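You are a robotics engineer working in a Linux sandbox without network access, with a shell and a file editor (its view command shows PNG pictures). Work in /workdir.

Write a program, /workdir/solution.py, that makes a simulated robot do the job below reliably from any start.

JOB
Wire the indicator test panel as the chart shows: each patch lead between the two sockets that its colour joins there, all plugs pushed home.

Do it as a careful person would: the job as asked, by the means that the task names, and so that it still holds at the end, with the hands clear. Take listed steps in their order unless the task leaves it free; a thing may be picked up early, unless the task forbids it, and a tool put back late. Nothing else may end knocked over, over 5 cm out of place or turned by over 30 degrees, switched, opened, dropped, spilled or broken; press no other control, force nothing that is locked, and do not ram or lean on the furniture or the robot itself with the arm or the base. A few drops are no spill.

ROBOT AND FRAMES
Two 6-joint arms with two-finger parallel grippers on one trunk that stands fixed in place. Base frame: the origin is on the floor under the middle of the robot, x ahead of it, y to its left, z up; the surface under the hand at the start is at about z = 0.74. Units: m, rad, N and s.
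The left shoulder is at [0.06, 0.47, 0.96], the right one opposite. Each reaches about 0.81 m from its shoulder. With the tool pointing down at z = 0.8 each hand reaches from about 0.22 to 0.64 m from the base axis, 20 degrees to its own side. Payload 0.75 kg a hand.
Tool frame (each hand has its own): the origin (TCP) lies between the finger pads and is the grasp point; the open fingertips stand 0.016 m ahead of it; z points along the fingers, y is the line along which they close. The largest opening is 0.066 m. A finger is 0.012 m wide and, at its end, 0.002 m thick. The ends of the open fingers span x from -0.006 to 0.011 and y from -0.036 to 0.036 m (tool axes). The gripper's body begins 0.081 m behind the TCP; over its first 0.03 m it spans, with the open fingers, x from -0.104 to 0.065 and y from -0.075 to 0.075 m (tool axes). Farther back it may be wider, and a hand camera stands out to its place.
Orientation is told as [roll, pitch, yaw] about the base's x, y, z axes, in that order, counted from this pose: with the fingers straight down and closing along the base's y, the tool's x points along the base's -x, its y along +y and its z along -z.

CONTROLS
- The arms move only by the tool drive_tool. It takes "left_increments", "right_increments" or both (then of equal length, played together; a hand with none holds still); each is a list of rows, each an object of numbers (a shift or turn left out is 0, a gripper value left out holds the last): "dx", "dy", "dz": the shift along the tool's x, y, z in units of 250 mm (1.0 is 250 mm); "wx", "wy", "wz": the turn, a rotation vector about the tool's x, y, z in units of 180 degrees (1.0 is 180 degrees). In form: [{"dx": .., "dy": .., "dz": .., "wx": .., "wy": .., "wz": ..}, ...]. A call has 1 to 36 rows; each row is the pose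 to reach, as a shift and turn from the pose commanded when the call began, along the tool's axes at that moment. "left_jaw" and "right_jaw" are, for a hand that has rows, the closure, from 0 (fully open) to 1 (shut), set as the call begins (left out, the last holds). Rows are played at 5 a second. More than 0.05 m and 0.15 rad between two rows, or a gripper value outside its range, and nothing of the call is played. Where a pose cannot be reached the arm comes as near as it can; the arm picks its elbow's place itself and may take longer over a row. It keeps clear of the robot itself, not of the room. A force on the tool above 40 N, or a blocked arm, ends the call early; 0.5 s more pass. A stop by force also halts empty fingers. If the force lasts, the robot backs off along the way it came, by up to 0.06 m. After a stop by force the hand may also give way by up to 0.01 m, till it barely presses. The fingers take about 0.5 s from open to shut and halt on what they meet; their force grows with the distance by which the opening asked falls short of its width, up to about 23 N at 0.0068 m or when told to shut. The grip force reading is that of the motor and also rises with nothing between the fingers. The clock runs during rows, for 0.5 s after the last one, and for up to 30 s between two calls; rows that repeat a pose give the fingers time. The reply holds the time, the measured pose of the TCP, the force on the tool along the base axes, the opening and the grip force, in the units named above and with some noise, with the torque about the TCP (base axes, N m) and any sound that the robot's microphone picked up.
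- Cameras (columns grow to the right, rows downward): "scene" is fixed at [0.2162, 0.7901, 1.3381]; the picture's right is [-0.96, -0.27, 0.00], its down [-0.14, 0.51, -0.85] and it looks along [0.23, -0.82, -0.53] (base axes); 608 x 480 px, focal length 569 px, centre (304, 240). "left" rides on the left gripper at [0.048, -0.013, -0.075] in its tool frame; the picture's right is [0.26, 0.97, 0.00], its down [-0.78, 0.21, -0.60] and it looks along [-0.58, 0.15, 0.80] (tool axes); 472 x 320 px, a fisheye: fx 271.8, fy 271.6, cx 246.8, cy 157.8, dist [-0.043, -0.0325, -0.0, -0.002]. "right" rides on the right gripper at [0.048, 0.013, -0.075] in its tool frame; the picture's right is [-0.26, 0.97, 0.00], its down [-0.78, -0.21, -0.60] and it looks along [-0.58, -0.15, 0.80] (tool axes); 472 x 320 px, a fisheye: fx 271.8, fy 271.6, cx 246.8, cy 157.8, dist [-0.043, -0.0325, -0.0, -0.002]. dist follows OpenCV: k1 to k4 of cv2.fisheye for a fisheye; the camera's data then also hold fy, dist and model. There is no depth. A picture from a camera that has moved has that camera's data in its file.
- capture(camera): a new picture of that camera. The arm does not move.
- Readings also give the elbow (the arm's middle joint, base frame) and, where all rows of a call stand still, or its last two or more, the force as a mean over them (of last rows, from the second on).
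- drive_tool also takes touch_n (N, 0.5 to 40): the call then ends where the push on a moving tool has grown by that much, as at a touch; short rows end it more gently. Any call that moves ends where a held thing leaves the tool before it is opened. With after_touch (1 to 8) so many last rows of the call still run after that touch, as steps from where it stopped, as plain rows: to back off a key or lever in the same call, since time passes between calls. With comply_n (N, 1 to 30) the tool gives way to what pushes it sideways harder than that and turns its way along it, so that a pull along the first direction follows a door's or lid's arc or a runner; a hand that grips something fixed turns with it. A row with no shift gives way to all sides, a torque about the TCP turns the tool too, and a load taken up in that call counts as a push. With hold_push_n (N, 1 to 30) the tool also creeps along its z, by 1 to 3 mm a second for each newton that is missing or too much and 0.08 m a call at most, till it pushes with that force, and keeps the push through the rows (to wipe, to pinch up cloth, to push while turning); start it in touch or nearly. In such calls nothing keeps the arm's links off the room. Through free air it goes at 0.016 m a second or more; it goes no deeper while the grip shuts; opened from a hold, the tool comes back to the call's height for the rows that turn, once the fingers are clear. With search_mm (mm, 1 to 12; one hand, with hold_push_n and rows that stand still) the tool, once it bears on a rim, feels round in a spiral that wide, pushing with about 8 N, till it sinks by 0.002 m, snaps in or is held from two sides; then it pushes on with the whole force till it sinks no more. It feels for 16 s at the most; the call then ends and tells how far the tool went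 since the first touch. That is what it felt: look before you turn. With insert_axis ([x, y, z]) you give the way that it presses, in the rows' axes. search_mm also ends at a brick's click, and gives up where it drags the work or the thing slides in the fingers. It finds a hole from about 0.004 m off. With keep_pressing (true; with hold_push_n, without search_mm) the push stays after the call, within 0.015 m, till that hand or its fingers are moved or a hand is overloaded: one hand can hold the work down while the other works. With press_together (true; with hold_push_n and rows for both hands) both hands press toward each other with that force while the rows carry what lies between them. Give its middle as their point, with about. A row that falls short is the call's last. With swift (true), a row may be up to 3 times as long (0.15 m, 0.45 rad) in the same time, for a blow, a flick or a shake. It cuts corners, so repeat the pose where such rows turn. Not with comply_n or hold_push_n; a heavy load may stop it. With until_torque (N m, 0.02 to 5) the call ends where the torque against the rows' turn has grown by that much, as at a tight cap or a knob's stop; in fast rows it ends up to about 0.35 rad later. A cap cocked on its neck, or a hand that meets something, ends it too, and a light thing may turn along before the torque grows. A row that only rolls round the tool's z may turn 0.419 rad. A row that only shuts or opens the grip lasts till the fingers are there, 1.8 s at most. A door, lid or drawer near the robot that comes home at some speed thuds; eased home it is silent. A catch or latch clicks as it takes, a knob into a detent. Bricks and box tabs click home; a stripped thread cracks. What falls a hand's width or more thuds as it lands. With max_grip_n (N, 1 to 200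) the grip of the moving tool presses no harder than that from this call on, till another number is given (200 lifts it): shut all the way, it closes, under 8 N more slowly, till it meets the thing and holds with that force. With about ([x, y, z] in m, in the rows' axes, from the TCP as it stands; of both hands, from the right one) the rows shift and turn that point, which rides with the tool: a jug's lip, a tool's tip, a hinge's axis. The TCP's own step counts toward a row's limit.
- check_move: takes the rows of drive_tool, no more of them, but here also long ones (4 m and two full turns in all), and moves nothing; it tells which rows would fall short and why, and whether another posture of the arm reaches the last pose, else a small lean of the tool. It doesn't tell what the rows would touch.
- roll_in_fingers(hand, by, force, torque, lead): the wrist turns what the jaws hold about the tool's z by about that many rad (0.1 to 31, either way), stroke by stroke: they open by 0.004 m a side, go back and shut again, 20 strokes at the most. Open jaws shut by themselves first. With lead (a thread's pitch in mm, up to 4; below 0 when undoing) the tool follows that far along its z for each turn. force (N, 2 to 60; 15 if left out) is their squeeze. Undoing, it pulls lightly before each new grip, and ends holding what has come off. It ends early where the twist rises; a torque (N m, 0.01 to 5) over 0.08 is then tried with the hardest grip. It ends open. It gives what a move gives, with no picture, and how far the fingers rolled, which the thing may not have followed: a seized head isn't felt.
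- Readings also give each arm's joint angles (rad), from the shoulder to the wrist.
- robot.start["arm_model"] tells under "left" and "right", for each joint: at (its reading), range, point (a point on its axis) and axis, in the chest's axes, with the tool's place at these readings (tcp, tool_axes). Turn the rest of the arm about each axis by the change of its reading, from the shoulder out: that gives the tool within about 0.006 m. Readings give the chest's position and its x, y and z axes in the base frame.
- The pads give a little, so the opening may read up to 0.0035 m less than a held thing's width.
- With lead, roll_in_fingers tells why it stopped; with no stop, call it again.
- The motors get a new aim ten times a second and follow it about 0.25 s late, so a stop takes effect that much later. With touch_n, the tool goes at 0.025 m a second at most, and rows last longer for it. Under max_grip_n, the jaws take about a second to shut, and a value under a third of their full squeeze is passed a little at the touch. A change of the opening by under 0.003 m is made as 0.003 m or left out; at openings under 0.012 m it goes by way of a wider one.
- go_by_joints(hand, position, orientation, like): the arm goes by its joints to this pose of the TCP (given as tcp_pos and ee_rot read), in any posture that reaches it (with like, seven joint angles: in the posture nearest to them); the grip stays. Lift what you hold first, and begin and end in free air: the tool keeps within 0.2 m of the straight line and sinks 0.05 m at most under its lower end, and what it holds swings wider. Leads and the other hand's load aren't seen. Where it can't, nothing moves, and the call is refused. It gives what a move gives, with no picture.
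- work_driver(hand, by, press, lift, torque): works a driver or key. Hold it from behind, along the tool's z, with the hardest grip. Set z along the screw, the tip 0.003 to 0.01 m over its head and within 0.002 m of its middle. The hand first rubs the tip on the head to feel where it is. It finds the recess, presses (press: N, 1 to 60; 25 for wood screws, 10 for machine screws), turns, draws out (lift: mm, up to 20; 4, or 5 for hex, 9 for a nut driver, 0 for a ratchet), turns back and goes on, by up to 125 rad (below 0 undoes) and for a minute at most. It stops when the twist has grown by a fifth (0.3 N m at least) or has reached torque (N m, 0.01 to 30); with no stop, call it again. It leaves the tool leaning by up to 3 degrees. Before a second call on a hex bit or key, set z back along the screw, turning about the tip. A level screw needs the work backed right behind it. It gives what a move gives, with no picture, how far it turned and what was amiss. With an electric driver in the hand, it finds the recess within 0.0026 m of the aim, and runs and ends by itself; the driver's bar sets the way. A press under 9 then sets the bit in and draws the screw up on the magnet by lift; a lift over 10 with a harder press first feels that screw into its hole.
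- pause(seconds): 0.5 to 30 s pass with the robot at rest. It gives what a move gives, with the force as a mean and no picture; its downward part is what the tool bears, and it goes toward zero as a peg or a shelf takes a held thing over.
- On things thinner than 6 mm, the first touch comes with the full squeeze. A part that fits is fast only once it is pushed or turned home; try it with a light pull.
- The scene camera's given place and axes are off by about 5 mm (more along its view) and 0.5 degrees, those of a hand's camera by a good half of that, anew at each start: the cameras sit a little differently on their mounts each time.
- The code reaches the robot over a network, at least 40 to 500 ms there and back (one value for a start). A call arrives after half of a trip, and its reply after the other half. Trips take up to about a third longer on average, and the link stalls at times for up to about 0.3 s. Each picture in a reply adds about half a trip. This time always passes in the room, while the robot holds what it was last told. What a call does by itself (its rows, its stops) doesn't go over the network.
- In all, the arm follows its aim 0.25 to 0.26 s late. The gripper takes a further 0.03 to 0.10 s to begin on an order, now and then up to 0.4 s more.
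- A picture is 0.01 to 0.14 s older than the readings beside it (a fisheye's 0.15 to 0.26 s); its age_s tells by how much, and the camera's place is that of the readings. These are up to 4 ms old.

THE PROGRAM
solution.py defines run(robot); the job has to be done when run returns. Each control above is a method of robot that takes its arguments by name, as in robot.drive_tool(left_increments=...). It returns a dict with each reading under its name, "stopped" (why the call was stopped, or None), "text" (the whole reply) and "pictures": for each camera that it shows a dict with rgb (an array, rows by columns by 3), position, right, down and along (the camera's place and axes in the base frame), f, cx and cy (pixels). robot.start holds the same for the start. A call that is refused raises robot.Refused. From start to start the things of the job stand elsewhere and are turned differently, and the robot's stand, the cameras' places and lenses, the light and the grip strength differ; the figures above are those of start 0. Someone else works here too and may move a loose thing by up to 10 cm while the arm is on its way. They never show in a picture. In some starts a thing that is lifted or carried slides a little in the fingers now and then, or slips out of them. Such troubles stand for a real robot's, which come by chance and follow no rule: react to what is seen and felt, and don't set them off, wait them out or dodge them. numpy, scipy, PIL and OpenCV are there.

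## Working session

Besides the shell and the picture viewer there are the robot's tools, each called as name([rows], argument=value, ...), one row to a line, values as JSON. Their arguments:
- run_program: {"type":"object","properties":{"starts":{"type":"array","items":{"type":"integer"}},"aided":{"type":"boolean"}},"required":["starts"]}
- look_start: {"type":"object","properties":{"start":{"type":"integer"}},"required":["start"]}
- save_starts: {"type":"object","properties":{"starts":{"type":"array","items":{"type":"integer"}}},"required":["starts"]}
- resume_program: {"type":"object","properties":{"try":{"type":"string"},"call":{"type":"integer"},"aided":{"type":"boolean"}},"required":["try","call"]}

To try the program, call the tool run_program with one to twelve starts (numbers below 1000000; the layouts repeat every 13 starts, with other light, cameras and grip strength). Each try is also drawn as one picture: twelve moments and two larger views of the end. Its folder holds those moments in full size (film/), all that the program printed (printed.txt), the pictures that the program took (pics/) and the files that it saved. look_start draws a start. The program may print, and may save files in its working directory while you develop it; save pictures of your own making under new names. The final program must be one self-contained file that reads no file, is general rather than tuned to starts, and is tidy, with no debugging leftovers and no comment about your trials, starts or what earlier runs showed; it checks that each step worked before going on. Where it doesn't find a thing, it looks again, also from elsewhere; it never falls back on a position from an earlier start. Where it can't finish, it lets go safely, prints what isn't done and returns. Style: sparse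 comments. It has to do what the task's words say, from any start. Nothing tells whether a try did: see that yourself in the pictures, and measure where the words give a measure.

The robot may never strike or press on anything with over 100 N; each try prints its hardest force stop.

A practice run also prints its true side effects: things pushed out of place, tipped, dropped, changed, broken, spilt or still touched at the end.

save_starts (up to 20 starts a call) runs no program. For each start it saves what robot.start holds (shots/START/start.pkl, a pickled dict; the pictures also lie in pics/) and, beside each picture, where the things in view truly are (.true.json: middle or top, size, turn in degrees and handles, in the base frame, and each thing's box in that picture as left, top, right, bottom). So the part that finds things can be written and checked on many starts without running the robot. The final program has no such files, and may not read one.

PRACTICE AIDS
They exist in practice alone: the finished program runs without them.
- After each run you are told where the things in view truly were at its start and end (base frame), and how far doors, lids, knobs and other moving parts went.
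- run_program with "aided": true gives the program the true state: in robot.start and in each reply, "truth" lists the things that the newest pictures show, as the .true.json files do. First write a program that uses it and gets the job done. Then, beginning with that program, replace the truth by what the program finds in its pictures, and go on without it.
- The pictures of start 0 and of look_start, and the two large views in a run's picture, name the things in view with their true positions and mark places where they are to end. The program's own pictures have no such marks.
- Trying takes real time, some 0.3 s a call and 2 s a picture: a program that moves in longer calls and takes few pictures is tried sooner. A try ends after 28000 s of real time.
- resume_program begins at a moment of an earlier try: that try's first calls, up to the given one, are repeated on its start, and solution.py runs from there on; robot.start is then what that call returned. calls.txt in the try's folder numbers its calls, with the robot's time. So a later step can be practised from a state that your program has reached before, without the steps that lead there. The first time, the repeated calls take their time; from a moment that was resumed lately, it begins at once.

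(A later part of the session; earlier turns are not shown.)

run_program(starts=[169,170,171,172,173,174,175,176,177,178,180,181])

```text
start 169: the program ran to its end; ended at 1248 s after 710 calls; force stops 0; side effects: none; picture: runs/031_start169/film.png
truly, at the start (base frame, m): red patch lead middle [0.305, 0.163, 0.742]; red banana plug middle [0.459, 0.145, 0.746], turned 83.0 degrees; red banana plug middle [0.39, 0.081, 0.746], turned 70.0 degrees; yellow patch lead middle [0.342, -0.025, 0.742]; yellow banana plug middle [0.471, -0.062, 0.746], turned 62.0 degrees; yellow banana plug middle [0.449, -0.108, 0.746], turned 61.0 degrees; black patch lead middle [0.277, 0.287, 0.742]; black banana plug middle [0.411, 0.298, 0.746], turned 84.0 degrees; black banana plug middle [0.406, 0.247, 0.746], turned 84.0 degrees; green patch lead middle [0.313, 0.061, 0.744]; green banana plug middle [0.463, 0.04, 0.746], turned 77.0 degrees; green banana plug middle [0.411, 0.007, 0.747], turned 84.0 degrees
truly, at the end (base frame, m): red patch lead middle [0.412, 0.288, 0.758]; red banana plug middle [0.54, 0.357, 0.78], turned 90.0 degrees; red banana plug middle [0.54, 0.212, 0.78], turned 90.0 degrees; yellow patch lead middle [0.419, 0.177, 0.759]; yellow banana plug middle [0.54, 0.289, 0.78], turned 90.0 degrees; yellow banana plug middle [0.54, 0.067, 0.78], turned 90.0 degrees; black patch lead middle [0.419, 0.033, 0.76]; black banana plug middle [0.54, 0.144, 0.78], turned 90.0 degrees; black banana plug middle [0.54, -0.078, 0.78], turned 90.0 degrees; green patch lead middle [0.412, -0.076, 0.758]; green banana plug middle [0.54, -0.001, 0.78], turned 90.0 degrees; green banana plug middle [0.54, -0.146, 0.78], turned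 90.0 degrees
All four leads are wired as the chart shows, and all plugs are home.

start 170: the program ran to its end; ended at 2074 s after 1095 calls; force stops 0; side effects: none; picture: runs/031_start170/film.png
truly, at the start (base frame, m): red patch lead middle [0.313, 0.061, 0.742]; red banana plug middle [0.438, 0.111, 0.746], turned 101.0 degrees; red banana plug middle [0.447, 0.06, 0.746], turned 101.0 degrees; yellow patch lead middle [0.296, -0.15, 0.743]; yellow banana plug middle [0.41, -0.08, 0.746], turned 109.0 degrees; yellow banana plug middle [0.429, -0.128, 0.746], turned 111.0 degrees; black patch lead middle [0.372, 0.348, 0.742]; black banana plug middle [0.5, 0.305, 0.746], turned 60.0 degrees; black banana plug middle [0.474, 0.26, 0.746], turned 60.0 degrees; green patch lead middle [0.362, -0.095, 0.742]; green banana plug middle [0.479, -0.028, 0.746], turned 109.0 degrees; green banana plug middle [0.496, -0.077, 0.746], turned 109.0 degrees
truly, at the end (base frame, m): red patch lead middle [0.414, 0.25, 0.759]; red banana plug middle [0.54, 0.306, 0.78], turned 90.0 degrees; red banana plug middle [0.54, 0.161, 0.78], turned 91.0 degrees; yellow patch lead middle [0.43, 0.098, 0.764]; yellow banana plug middle [0.54, 0.238, 0.78], turned 90.0 degrees; yellow banana plug middle [0.54, 0.017, 0.78], turned 90.0 degrees; black patch lead middle [0.419, -0.015, 0.76]; black banana plug middle [0.54, 0.093, 0.78], turned 90.0 degrees; black banana plug middle [0.54, -0.128, 0.78], turned 90.0 degrees; green patch lead middle [0.412, -0.121, 0.758]; green banana plug middle [0.54, -0.052, 0.78], turned 90.0 degrees; green banana plug middle [0.54, -0.196, 0.78], turned 90.0 degrees
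Setback: another lead lies between the fingers and the black plug.
Setback: the left arm didn't get where it was sent.
Setback: the left arm didn't get where it was sent.
Setback: another lead lies between the fingers and the black plug.
Setback: another lead lies between the fingers and the black plug.
Setback: a cord has caught on the black plug.
Setback: the black plug doesn't sit clear in the fingers.
All four leads are wired as the chart shows, and all plugs are home.

start 171: the program ran to its end; ended at 1536 s after 812 calls; force stops 0; side effects: none; picture: runs/031_start171/film.png
truly, at the start (base frame, m): red patch lead middle [0.292, 0.134, 0.742]; red banana plug middle [0.42, 0.177, 0.746], turned 97.0 degrees; red banana plug middle [0.426, 0.125, 0.746], turned 96.0 degrees; yellow patch lead middle [0.371, -0.143, 0.742]; yellow banana plug middle [0.504, -0.122, 0.746], turned 88.0 degrees; yellow banana plug middle [0.502, -0.174, 0.746], turned 88.0 degrees; black patch lead middle [0.344, 0.343, 0.742]; black banana plug middle [0.477, 0.363, 0.746], turned 88.0 degrees; black banana plug middle [0.475, 0.311, 0.746], turned 88.0 degrees; green patch lead middle [0.354, 0.073, 0.744]; green banana plug middle [0.486, 0.045, 0.746], turned 68.0 degrees; green banana plug middle [0.466, -0.003, 0.746], turned 67.0 degrees
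truly, at the end (base frame, m): red patch lead middle [0.412, 0.288, 0.758]; red banana plug middle [0.54, 0.357, 0.78], turned 90.0 degrees; red banana plug middle [0.54, 0.212, 0.78], turned 90.0 degrees; yellow patch lead middle [0.418, 0.179, 0.76]; yellow banana plug middle [0.54, 0.289, 0.78], turned 90.0 degrees; yellow banana plug middle [0.539, 0.067, 0.78], turned 90.0 degrees; black patch lead middle [0.434, 0.045, 0.76]; black banana plug middle [0.54, 0.144, 0.78], turned 90.0 degrees; black banana plug middle [0.54, -0.078, 0.78], turned 90.0 degrees; green patch lead middle [0.412, -0.077, 0.759]; green banana plug middle [0.54, -0.001, 0.78], turned 90.0 degrees; green banana plug middle [0.54, -0.146, 0.78], turned 90.0 degrees
All four leads are wired as the chart shows, and all plugs are home.

start 172: the program ran to its end; ended at 1390 s after 809 calls; force stops 0; side effects: none; picture: runs/031_start172/film.png
truly, at the start (base frame, m): red patch lead middle [0.306, 0.088, 0.742]; red banana plug middle [0.44, 0.1, 0.746], turned 84.0 degrees; red banana plug middle [0.435, 0.048, 0.746], turned 84.0 degrees; yellow patch lead middle [0.327, -0.151, 0.742]; yellow banana plug middle [0.461, -0.146, 0.746], turned 81.0 degrees; yellow banana plug middle [0.453, -0.197, 0.746], turned 81.0 degrees; black patch lead middle [0.343, 0.247, 0.742]; black banana plug middle [0.473, 0.285, 0.746], turned 95.0 degrees; black banana plug middle [0.477, 0.233, 0.746], turned 95.0 degrees; green patch lead middle [0.372, -0.047, 0.742]; green banana plug middle [0.506, -0.037, 0.746], turned 83.0 degrees; green banana plug middle [0.5, -0.089, 0.746], turned 83.0 degrees
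truly, at the end (base frame, m): red patch lead middle [0.418, 0.251, 0.76]; red banana plug middle [0.54, 0.307, 0.78], turned 90.0 degrees; red banana plug middle [0.54, 0.162, 0.78], turned 90.0 degrees; yellow patch lead middle [0.421, 0.131, 0.767]; yellow banana plug middle [0.54, 0.017, 0.78], turned 90.0 degrees; yellow banana plug middle [0.54, 0.238, 0.78], turned -90.0 degrees; black patch lead middle [0.442, -0.017, 0.763]; black banana plug middle [0.54, -0.128, 0.78], turned 90.0 degrees; black banana plug middle [0.54, 0.093, 0.78], turned 90.0 degrees; green patch lead middle [0.412, -0.125, 0.757]; green banana plug middle [0.54, -0.052, 0.78], turned 90.0 degrees; green banana plug middle [0.54, -0.196, 0.78], turned 90.0 degrees
Setback: the fingers didn't close on the yellow plug alone.
All four leads are wired as the chart shows, and all plugs are home.

start 173: the program ran to its end; ended at 1448 s after 760 calls; force stops 0; side effects: none; picture: runs/031_start173/film.png
truly, at the start (base frame, m): red patch lead middle [0.317, 0.243, 0.742]; red banana plug middle [0.448, 0.212, 0.746], turned 64.0 degrees; red banana plug middle [0.427, 0.165, 0.746], turned 64.0 degrees; yellow patch lead middle [0.314, -0.017, 0.742]; yellow banana plug middle [0.448, -0.032, 0.746], turned 73.0 degrees; yellow banana plug middle [0.432, -0.082, 0.746], turned 72.0 degrees; black patch lead middle [0.309, 0.346, 0.742]; black banana plug middle [0.45, 0.337, 0.746], turned 83.0 degrees; black banana plug middle [0.423, 0.291, 0.746], turned 76.0 degrees; green patch lead middle [0.312, 0.095, 0.742]; green banana plug middle [0.447, 0.092, 0.746], turned 78.0 degrees; green banana plug middle [0.436, 0.041, 0.746], turned 78.0 degrees
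truly, at the end (base frame, m): red patch lead middle [0.412, 0.288, 0.759]; red banana plug middle [0.54, 0.357, 0.78], turned 90.0 degrees; red banana plug middle [0.54, 0.212, 0.78], turned 90.0 degrees; yellow patch lead middle [0.419, 0.179, 0.758]; yellow banana plug middle [0.54, 0.289, 0.78], turned 90.0 degrees; yellow banana plug middle [0.54, 0.067, 0.78], turned 90.0 degrees; black patch lead middle [0.418, 0.033, 0.76]; black banana plug middle [0.54, 0.144, 0.78], turned 90.0 degrees; black banana plug middle [0.54, -0.078, 0.78], turned 90.0 degrees; green patch lead middle [0.412, -0.076, 0.758]; green banana plug middle [0.54, -0.001, 0.78], turned 90.0 degrees; green banana plug middle [0.54, -0.146, 0.78], turned 90.0 degrees
All four leads are wired as the chart shows, and all plugs are home.

start 174: the program ran to its end; ended at 1583 s after 858 calls; force stops 0; side effects: none; picture: runs/031_start174/film.png
truly, at the start (base frame, m): red patch lead middle [0.357, -0.034, 0.742]; red banana plug middle [0.485, 0.008, 0.746], turned 97.0 degrees; red banana plug middle [0.491, -0.044, 0.746], turned 97.0 degrees; yellow patch lead middle [0.367, -0.324, 0.742]; yellow banana plug middle [0.482, -0.253, 0.746], turned 110.0 degrees; yellow banana plug middle [0.5, -0.302, 0.746], turned 110.0 degrees; black patch lead middle [0.368, 0.125, 0.742]; black banana plug middle [0.501, 0.151, 0.746], turned 90.0 degrees; black banana plug middle [0.501, 0.099, 0.746], turned 90.0 degrees; green patch lead middle [0.348, -0.142, 0.742]; green banana plug middle [0.483, -0.146, 0.746], turned 77.0 degrees; green banana plug middle [0.471, -0.196, 0.746], turned 77.0 degrees
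truly, at the end (base frame, m): red patch lead middle [0.412, 0.133, 0.758]; red banana plug middle [0.54, 0.206, 0.78], turned 90.0 degrees; red banana plug middle [0.54, 0.062, 0.78], turned 90.0 degrees; yellow patch lead middle [0.419, 0.028, 0.76]; yellow banana plug middle [0.54, 0.138, 0.78], turned 90.0 degrees; yellow banana plug middle [0.54, -0.083, 0.78], turned 90.0 degrees; black patch lead middle [0.427, -0.138, 0.761]; black banana plug middle [0.54, -0.007, 0.78], turned 90.0 degrees; black banana plug middle [0.54, -0.229, 0.78], turned 90.0 degrees; green patch lead middle [0.421, -0.225, 0.772]; green banana plug middle [0.54, -0.152, 0.78], turned -90.0 degrees; green banana plug middle [0.54, -0.297, 0.78], turned 92.0 degrees
Setback: the green plug has turned too far in the fingers.
Setback: the green plug doesn't sit clear in the fingers.
All four leads are wired as the chart shows, and all plugs are home.

start 175: the program ran to its end; ended at 1331 s after 731 calls; force stops 0; side effects: none; picture: runs/031_start175/film.png
truly, at the start (base frame, m): red patch lead middle [0.342, 0.098, 0.743]; red banana plug middle [0.467, 0.158, 0.746], turned 104.0 degrees; red banana plug middle [0.472, 0.105, 0.746], turned 106.0 degrees; yellow patch lead middle [0.298, -0.153, 0.742]; yellow banana plug middle [0.419, -0.093, 0.746], turned 105.0 degrees; yellow banana plug middle [0.432, -0.143, 0.746], turned 105.0 degrees; black patch lead middle [0.343, 0.327, 0.742]; black banana plug middle [0.477, 0.31, 0.746], turned 72.0 degrees; black banana plug middle [0.461, 0.261, 0.746], turned 72.0 degrees; green patch lead middle [0.354, 0.014, 0.743]; green banana plug middle [0.485, 0.026, 0.746], turned 84.0 degrees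; green banana plug middle [0.486, -0.026, 0.746], turned 84.0 degrees
truly, at the end (base frame, m): red patch lead middle [0.412, 0.236, 0.759]; red banana plug middle [0.54, 0.306, 0.78], turned 90.0 degrees; red banana plug middle [0.54, 0.162, 0.78], turned 90.0 degrees; yellow patch lead middle [0.418, 0.127, 0.761]; yellow banana plug middle [0.54, 0.239, 0.78], turned 90.0 degrees; yellow banana plug middle [0.54, 0.017, 0.78], turned 90.0 degrees; black patch lead middle [0.419, -0.017, 0.759]; black banana plug middle [0.54, 0.093, 0.78], turned 90.0 degrees; black banana plug middle [0.54, -0.128, 0.78], turned 90.0 degrees; green patch lead middle [0.412, -0.126, 0.758]; green banana plug middle [0.54, -0.052, 0.78], turned 90.0 degrees; green banana plug middle [0.54, -0.196, 0.78], turned 90.0 degrees
All four leads are wired as the chart shows, and all plugs are home.

start 176: the program ran to its end; ended at 1817 s after 1032 calls; force stops 0; side effects: none; picture: runs/031_start176/film.png
truly, at the start (base frame, m): red patch lead middle [0.341, 0.058, 0.744]; red banana plug middle [0.427, 0.161, 0.747], turned 127.0 degrees; red banana plug middle [0.467, 0.112, 0.747], turned 121.0 degrees; yellow patch lead middle [0.292, -0.174, 0.742]; yellow banana plug middle [0.421, -0.135, 0.746], turned 96.0 degrees; yellow banana plug middle [0.426, -0.187, 0.746], turned 96.0 degrees; black patch lead middle [0.295, 0.246, 0.742]; black banana plug middle [0.423, 0.288, 0.746], turned 97.0 degrees; black banana plug middle [0.429, 0.236, 0.746], turned 97.0 degrees; green patch lead middle [0.355, 0.094, 0.743]; green banana plug middle [0.484, 0.052, 0.746], turned 61.0 degrees; green banana plug middle [0.458, 0.007, 0.747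], turned 61.0 degrees
truly, at the end (base frame, m): red patch lead middle [0.412, 0.237, 0.759]; red banana plug middle [0.54, 0.307, 0.78], turned 90.0 degrees; red banana plug middle [0.54, 0.162, 0.78], turned 90.0 degrees; yellow patch lead middle [0.42, 0.131, 0.756]; yellow banana plug middle [0.54, 0.239, 0.78], turned 90.0 degrees; yellow banana plug middle [0.54, 0.017, 0.78], turned 90.0 degrees; black patch lead middle [0.419, -0.018, 0.759]; black banana plug middle [0.54, 0.094, 0.78], turned 90.0 degrees; black banana plug middle [0.54, -0.128, 0.78], turned 90.0 degrees; green patch lead middle [0.412, -0.123, 0.759]; green banana plug middle [0.54, -0.051, 0.78], turned 90.0 degrees; green banana plug middle [0.54, -0.196, 0.78], turned 90.0 degrees
Setback: another lead lies between the fingers and the black plug.
Setback: the black plug isn't where it was seen.
Setback: the black plug isn't where it was seen.
Setback: the black plug doesn't sit clear in the fingers.
Setback: the left arm didn't get where it was sent.
All four leads are wired as the chart shows, and all plugs are home.

start 177: the program ran to its end; ended at 1245 s after 714 calls; force stops 0; side effects: none; picture: runs/031_start177/film.png
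truly, at the start (base frame, m): red patch lead middle [0.296, 0.143, 0.743]; red banana plug middle [0.432, 0.145, 0.746], turned 83.0 degrees; red banana plug middle [0.42, 0.104, 0.746], turned 85.0 degrees; yellow patch lead middle [0.347, -0.15, 0.742]; yellow banana plug middle [0.479, -0.179, 0.746], turned 67.0 degrees; yellow banana plug middle [0.458, -0.226, 0.746], turned 67.0 degrees; black patch lead middle [0.286, 0.201, 0.744]; black banana plug middle [0.412, 0.247, 0.746], turned 100.0 degrees; black banana plug middle [0.421, 0.198, 0.746], turned 95.0 degrees; green patch lead middle [0.336, 0.06, 0.743]; green banana plug middle [0.465, 0.021, 0.746], turned 61.0 degrees; green banana plug middle [0.441, -0.026, 0.746], turned 62.0 degrees
truly, at the end (base frame, m): red patch lead middle [0.428, 0.236, 0.762]; red banana plug middle [0.54, 0.306, 0.78], turned -90.0 degrees; red banana plug middle [0.54, 0.162, 0.78], turned -90.0 degrees; yellow patch lead middle [0.418, 0.127, 0.76]; yellow banana plug middle [0.54, 0.238, 0.78], turned 91.0 degrees; yellow banana plug middle [0.54, 0.017, 0.78], turned 90.0 degrees; black patch lead middle [0.419, -0.016, 0.758]; black banana plug middle [0.54, 0.093, 0.78], turned 90.0 degrees; black banana plug middle [0.54, -0.128, 0.78], turned 90.0 degrees; green patch lead middle [0.428, -0.126, 0.757]; green banana plug middle [0.54, -0.196, 0.78], turned 90.0 degrees; green banana plug middle [0.54, -0.051, 0.78], turned 90.0 degrees
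All four leads are wired as the chart shows, and all plugs are home.

start 178: the program ran to its end; ended at 1364 s after 717 calls; force stops 0; side effects: none; picture: runs/031_start178/film.png
truly, at the start (base frame, m): red patch lead middle [0.273, -0.026, 0.743]; red banana plug middle [0.412, 0.028, 0.746], turned 108.0 degrees; red banana plug middle [0.393, -0.039, 0.746], turned 100.0 degrees; yellow patch lead middle [0.302, -0.225, 0.742]; yellow banana plug middle [0.427, -0.274, 0.746], turned 57.0 degrees; yellow banana plug middle [0.399, -0.318, 0.746], turned 57.0 degrees; black patch lead middle [0.276, 0.108, 0.742]; black banana plug middle [0.403, 0.154, 0.746], turned 99.0 degrees; black banana plug middle [0.411, 0.102, 0.746], turned 99.0 degrees; green patch lead middle [0.315, -0.115, 0.742]; green banana plug middle [0.449, -0.134, 0.746], turned 71.0 degrees; green banana plug middle [0.432, -0.183, 0.746], turned 71.0 degrees
truly, at the end (base frame, m): red patch lead middle [0.362, 0.137, 0.758]; red banana plug middle [0.49, 0.206, 0.78], turned 90.0 degrees; red banana plug middle [0.49, 0.062, 0.78], turned 90.0 degrees; yellow patch lead middle [0.369, 0.027, 0.76]; yellow banana plug middle [0.49, 0.139, 0.78], turned 90.0 degrees; yellow banana plug middle [0.49, -0.083, 0.78], turned 90.0 degrees; black patch lead middle [0.369, -0.121, 0.758]; black banana plug middle [0.49, -0.007, 0.78], turned 90.0 degrees; black banana plug middle [0.49, -0.228, 0.78], turned 90.0 degrees; green patch lead middle [0.361, -0.227, 0.759]; green banana plug middle [0.49, -0.152, 0.78], turned 90.0 degrees; green banana plug middle [0.49, -0.296, 0.78], turned 90.0 degrees
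All four leads are wired as the chart shows, and all plugs are home.

start 180: the program ran to its end; ended at 1515 s after 869 calls; force stops 0; side effects: none; picture: runs/031_start180/film.png
truly, at the start (base frame, m): red patch lead middle [0.339, 0.097, 0.742]; red banana plug middle [0.464, 0.145, 0.746], turned 100.0 degrees; red banana plug middle [0.473, 0.094, 0.746], turned 100.0 degrees; yellow patch lead middle [0.307, -0.196, 0.742]; yellow banana plug middle [0.414, -0.113, 0.746], turned 116.0 degrees; yellow banana plug middle [0.437, -0.16, 0.746], turned 116.0 degrees; black patch lead middle [0.32, 0.237, 0.742]; black banana plug middle [0.451, 0.267, 0.746], turned 92.0 degrees; black banana plug middle [0.453, 0.215, 0.746], turned 92.0 degrees; green patch lead middle [0.319, 0.006, 0.742]; green banana plug middle [0.445, 0.052, 0.746], turned 99.0 degrees; green banana plug middle [0.454, 0.001, 0.746], turned 99.0 degrees
truly, at the end (base frame, m): red patch lead middle [0.411, 0.237, 0.761]; red banana plug middle [0.54, 0.306, 0.78], turned 90.0 degrees; red banana plug middle [0.54, 0.162, 0.78], turned 90.0 degrees; yellow patch lead middle [0.419, 0.129, 0.757]; yellow banana plug middle [0.54, 0.238, 0.78], turned 90.0 degrees; yellow banana plug middle [0.54, 0.017, 0.78], turned 90.0 degrees; black patch lead middle [0.418, -0.019, 0.76]; black banana plug middle [0.54, 0.093, 0.78], turned 90.0 degrees; black banana plug middle [0.54, -0.128, 0.78], turned 90.0 degrees; green patch lead middle [0.412, -0.122, 0.758]; green banana plug middle [0.54, -0.052, 0.78], turned 90.0 degrees; green banana plug middle [0.54, -0.196, 0.78], turned 90.0 degrees
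Setback: another lead lies between the fingers and the black plug.
Setback: another lead lies between the fingers and the black plug.
Setback: the red plug has turned too far in the fingers.
All four leads are wired as the chart shows, and all plugs are home.

start 181: the program ran to its end; ended at 1705 s after 767 calls; force stops 0; side effects: none; picture: runs/031_start181/film.png
truly, at the start (base frame, m): red patch lead middle [0.346, 0.093, 0.742]; red banana plug middle [0.481, 0.095, 0.746], turned 80.0 degrees; red banana plug middle [0.472, 0.044, 0.746], turned 80.0 degrees; yellow patch lead middle [0.283, -0.068, 0.742]; yellow banana plug middle [0.413, -0.106, 0.746], turned 63.0 degrees; yellow banana plug middle [0.389, -0.152, 0.746], turned 63.0 degrees; black patch lead middle [0.357, 0.363, 0.742]; black banana plug middle [0.485, 0.32, 0.746], turned 60.0 degrees; black banana plug middle [0.46, 0.275, 0.746], turned 60.0 degrees; green patch lead middle [0.366, -0.106, 0.747]; green banana plug middle [0.475, -0.028, 0.746], turned 113.0 degrees; green banana plug middle [0.494, -0.076, 0.746], turned 113.0 degrees
truly, at the end (base frame, m): red patch lead middle [0.415, 0.237, 0.755]; red banana plug middle [0.54, 0.307, 0.78], turned 90.0 degrees; red banana plug middle [0.54, 0.162, 0.78], turned 90.0 degrees; yellow patch lead middle [0.419, 0.126, 0.758]; yellow banana plug middle [0.54, 0.239, 0.78], turned 90.0 degrees; yellow banana plug middle [0.54, 0.017, 0.78], turned 90.0 degrees; black patch lead middle [0.419, -0.018, 0.76]; black banana plug middle [0.54, 0.094, 0.78], turned 90.0 degrees; black banana plug middle [0.54, -0.128, 0.78], turned 90.0 degrees; green patch lead middle [0.414, -0.121, 0.761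]; green banana plug middle [0.54, -0.196, 0.78], turned -90.0 degrees; green banana plug middle [0.54, -0.051, 0.78], turned -90.0 degrees
All four leads are wired as the chart shows, and all plugs are home.
```

```bash
cd /workdir && md5sum solution.py dev/final_031.py && wc -l solution.py && python -m py_compile solution.py && ls runs | tail -15 && grep -n "open(\|truth\|pickle\|imwrite" solution.py | head
```

```text
92deda1bc685ca788112e78a03b1afd4  solution.py
92deda1bc685ca788112e78a03b1afd4  dev/final_031.py
1872 solution.py
030_start157
030_start160
030_start163
031_start169
031_start170
031_start171
031_start172
031_start173
031_start174
031_start175
031_start176
031_start177
031_start178
031_start180
031_start181
```

View /workdir/runs/031_start171/film.png

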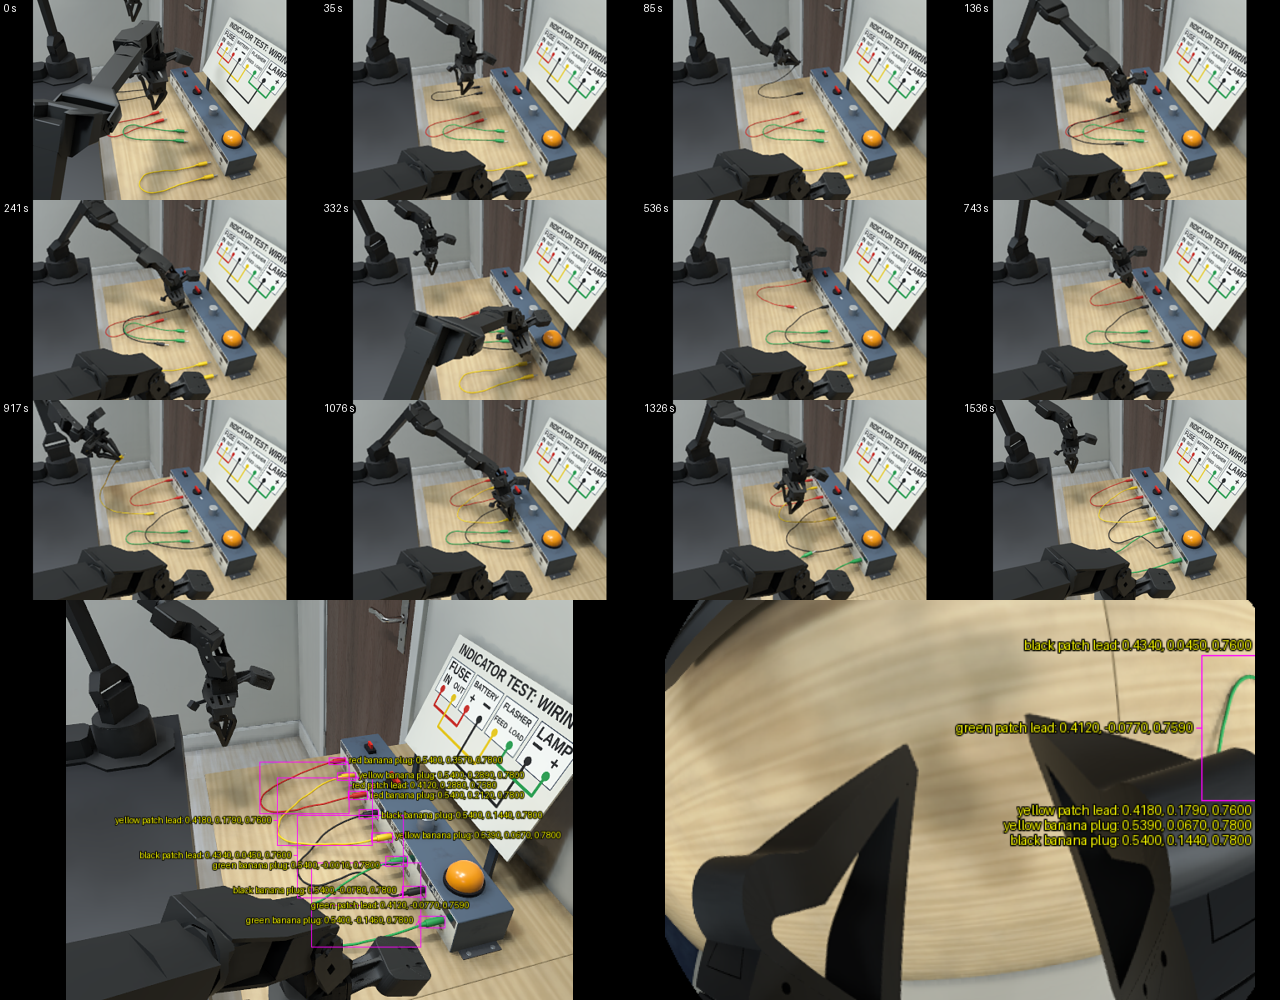

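```bash
cd /workdir && ls runs/031_start171 && cat runs/031_start171/printed.txt | tail -40; for d in runs/031_start*; do echo "== $d"; tail -n 8 $d/printed.txt; done
```

```text
calls.txt
film
film.png
pics
printed.txt
solution.py
All four leads are wired as the chart shows, and all plugs are home.
== runs/031_start169
All four leads are wired as the chart shows, and all plugs are home.
== runs/031_start170
Setback: another lead lies between the fingers and the black plug.
Setback: the left arm didn't get where it was sent.
Setback: the left arm didn't get where it was sent.
Setback: another lead lies between the fingers and the black plug.
Setback: another lead lies between the fingers and the black plug.
Setback: a cord has caught on the black plug.
Setback: the black plug doesn't sit clear in the fingers.
All four leads are wired as the chart shows, and all plugs are home.
== runs/031_start171
All four leads are wired as the chart shows, and all plugs are home.
== runs/031_start172
Setback: the fingers didn't close on the yellow plug alone.
All four leads are wired as the chart shows, and all plugs are home.
== runs/031_start173
All four leads are wired as the chart shows, and all plugs are home.
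== runs/031_start174
Setback: the green plug has turned too far in the fingers.
Setback: the green plug doesn't sit clear in the fingers.
All four leads are wired as the chart shows, and all plugs are home.
== runs/031_start175
All four leads are wired as the chart shows, and all plugs are home.
== runs/031_start176
Setback: another lead lies between the fingers and the black plug.
Setback: the black plug isn't where it was seen.
Setback: the black plug isn't where it was seen.
Setback: the black plug doesn't sit clear in the fingers.
Setback: the left arm didn't get where it was sent.
All four leads are wired as the chart shows, and all plugs are home.
== runs/031_start177
All four leads are wired as the chart shows, and all plugs are home.
== runs/031_start178
All four leads are wired as the chart shows, and all plugs are home.
== runs/031_start180
Setback: another lead lies between the fingers and the black plug.
Setback: another lead lies between the fingers and the black plug.
Setback: the red plug has turned too far in the fingers.
All four leads are wired as the chart shows, and all plugs are home.
== runs/031_start181
All four leads are wired as the chart shows, and all plugs are home.
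```

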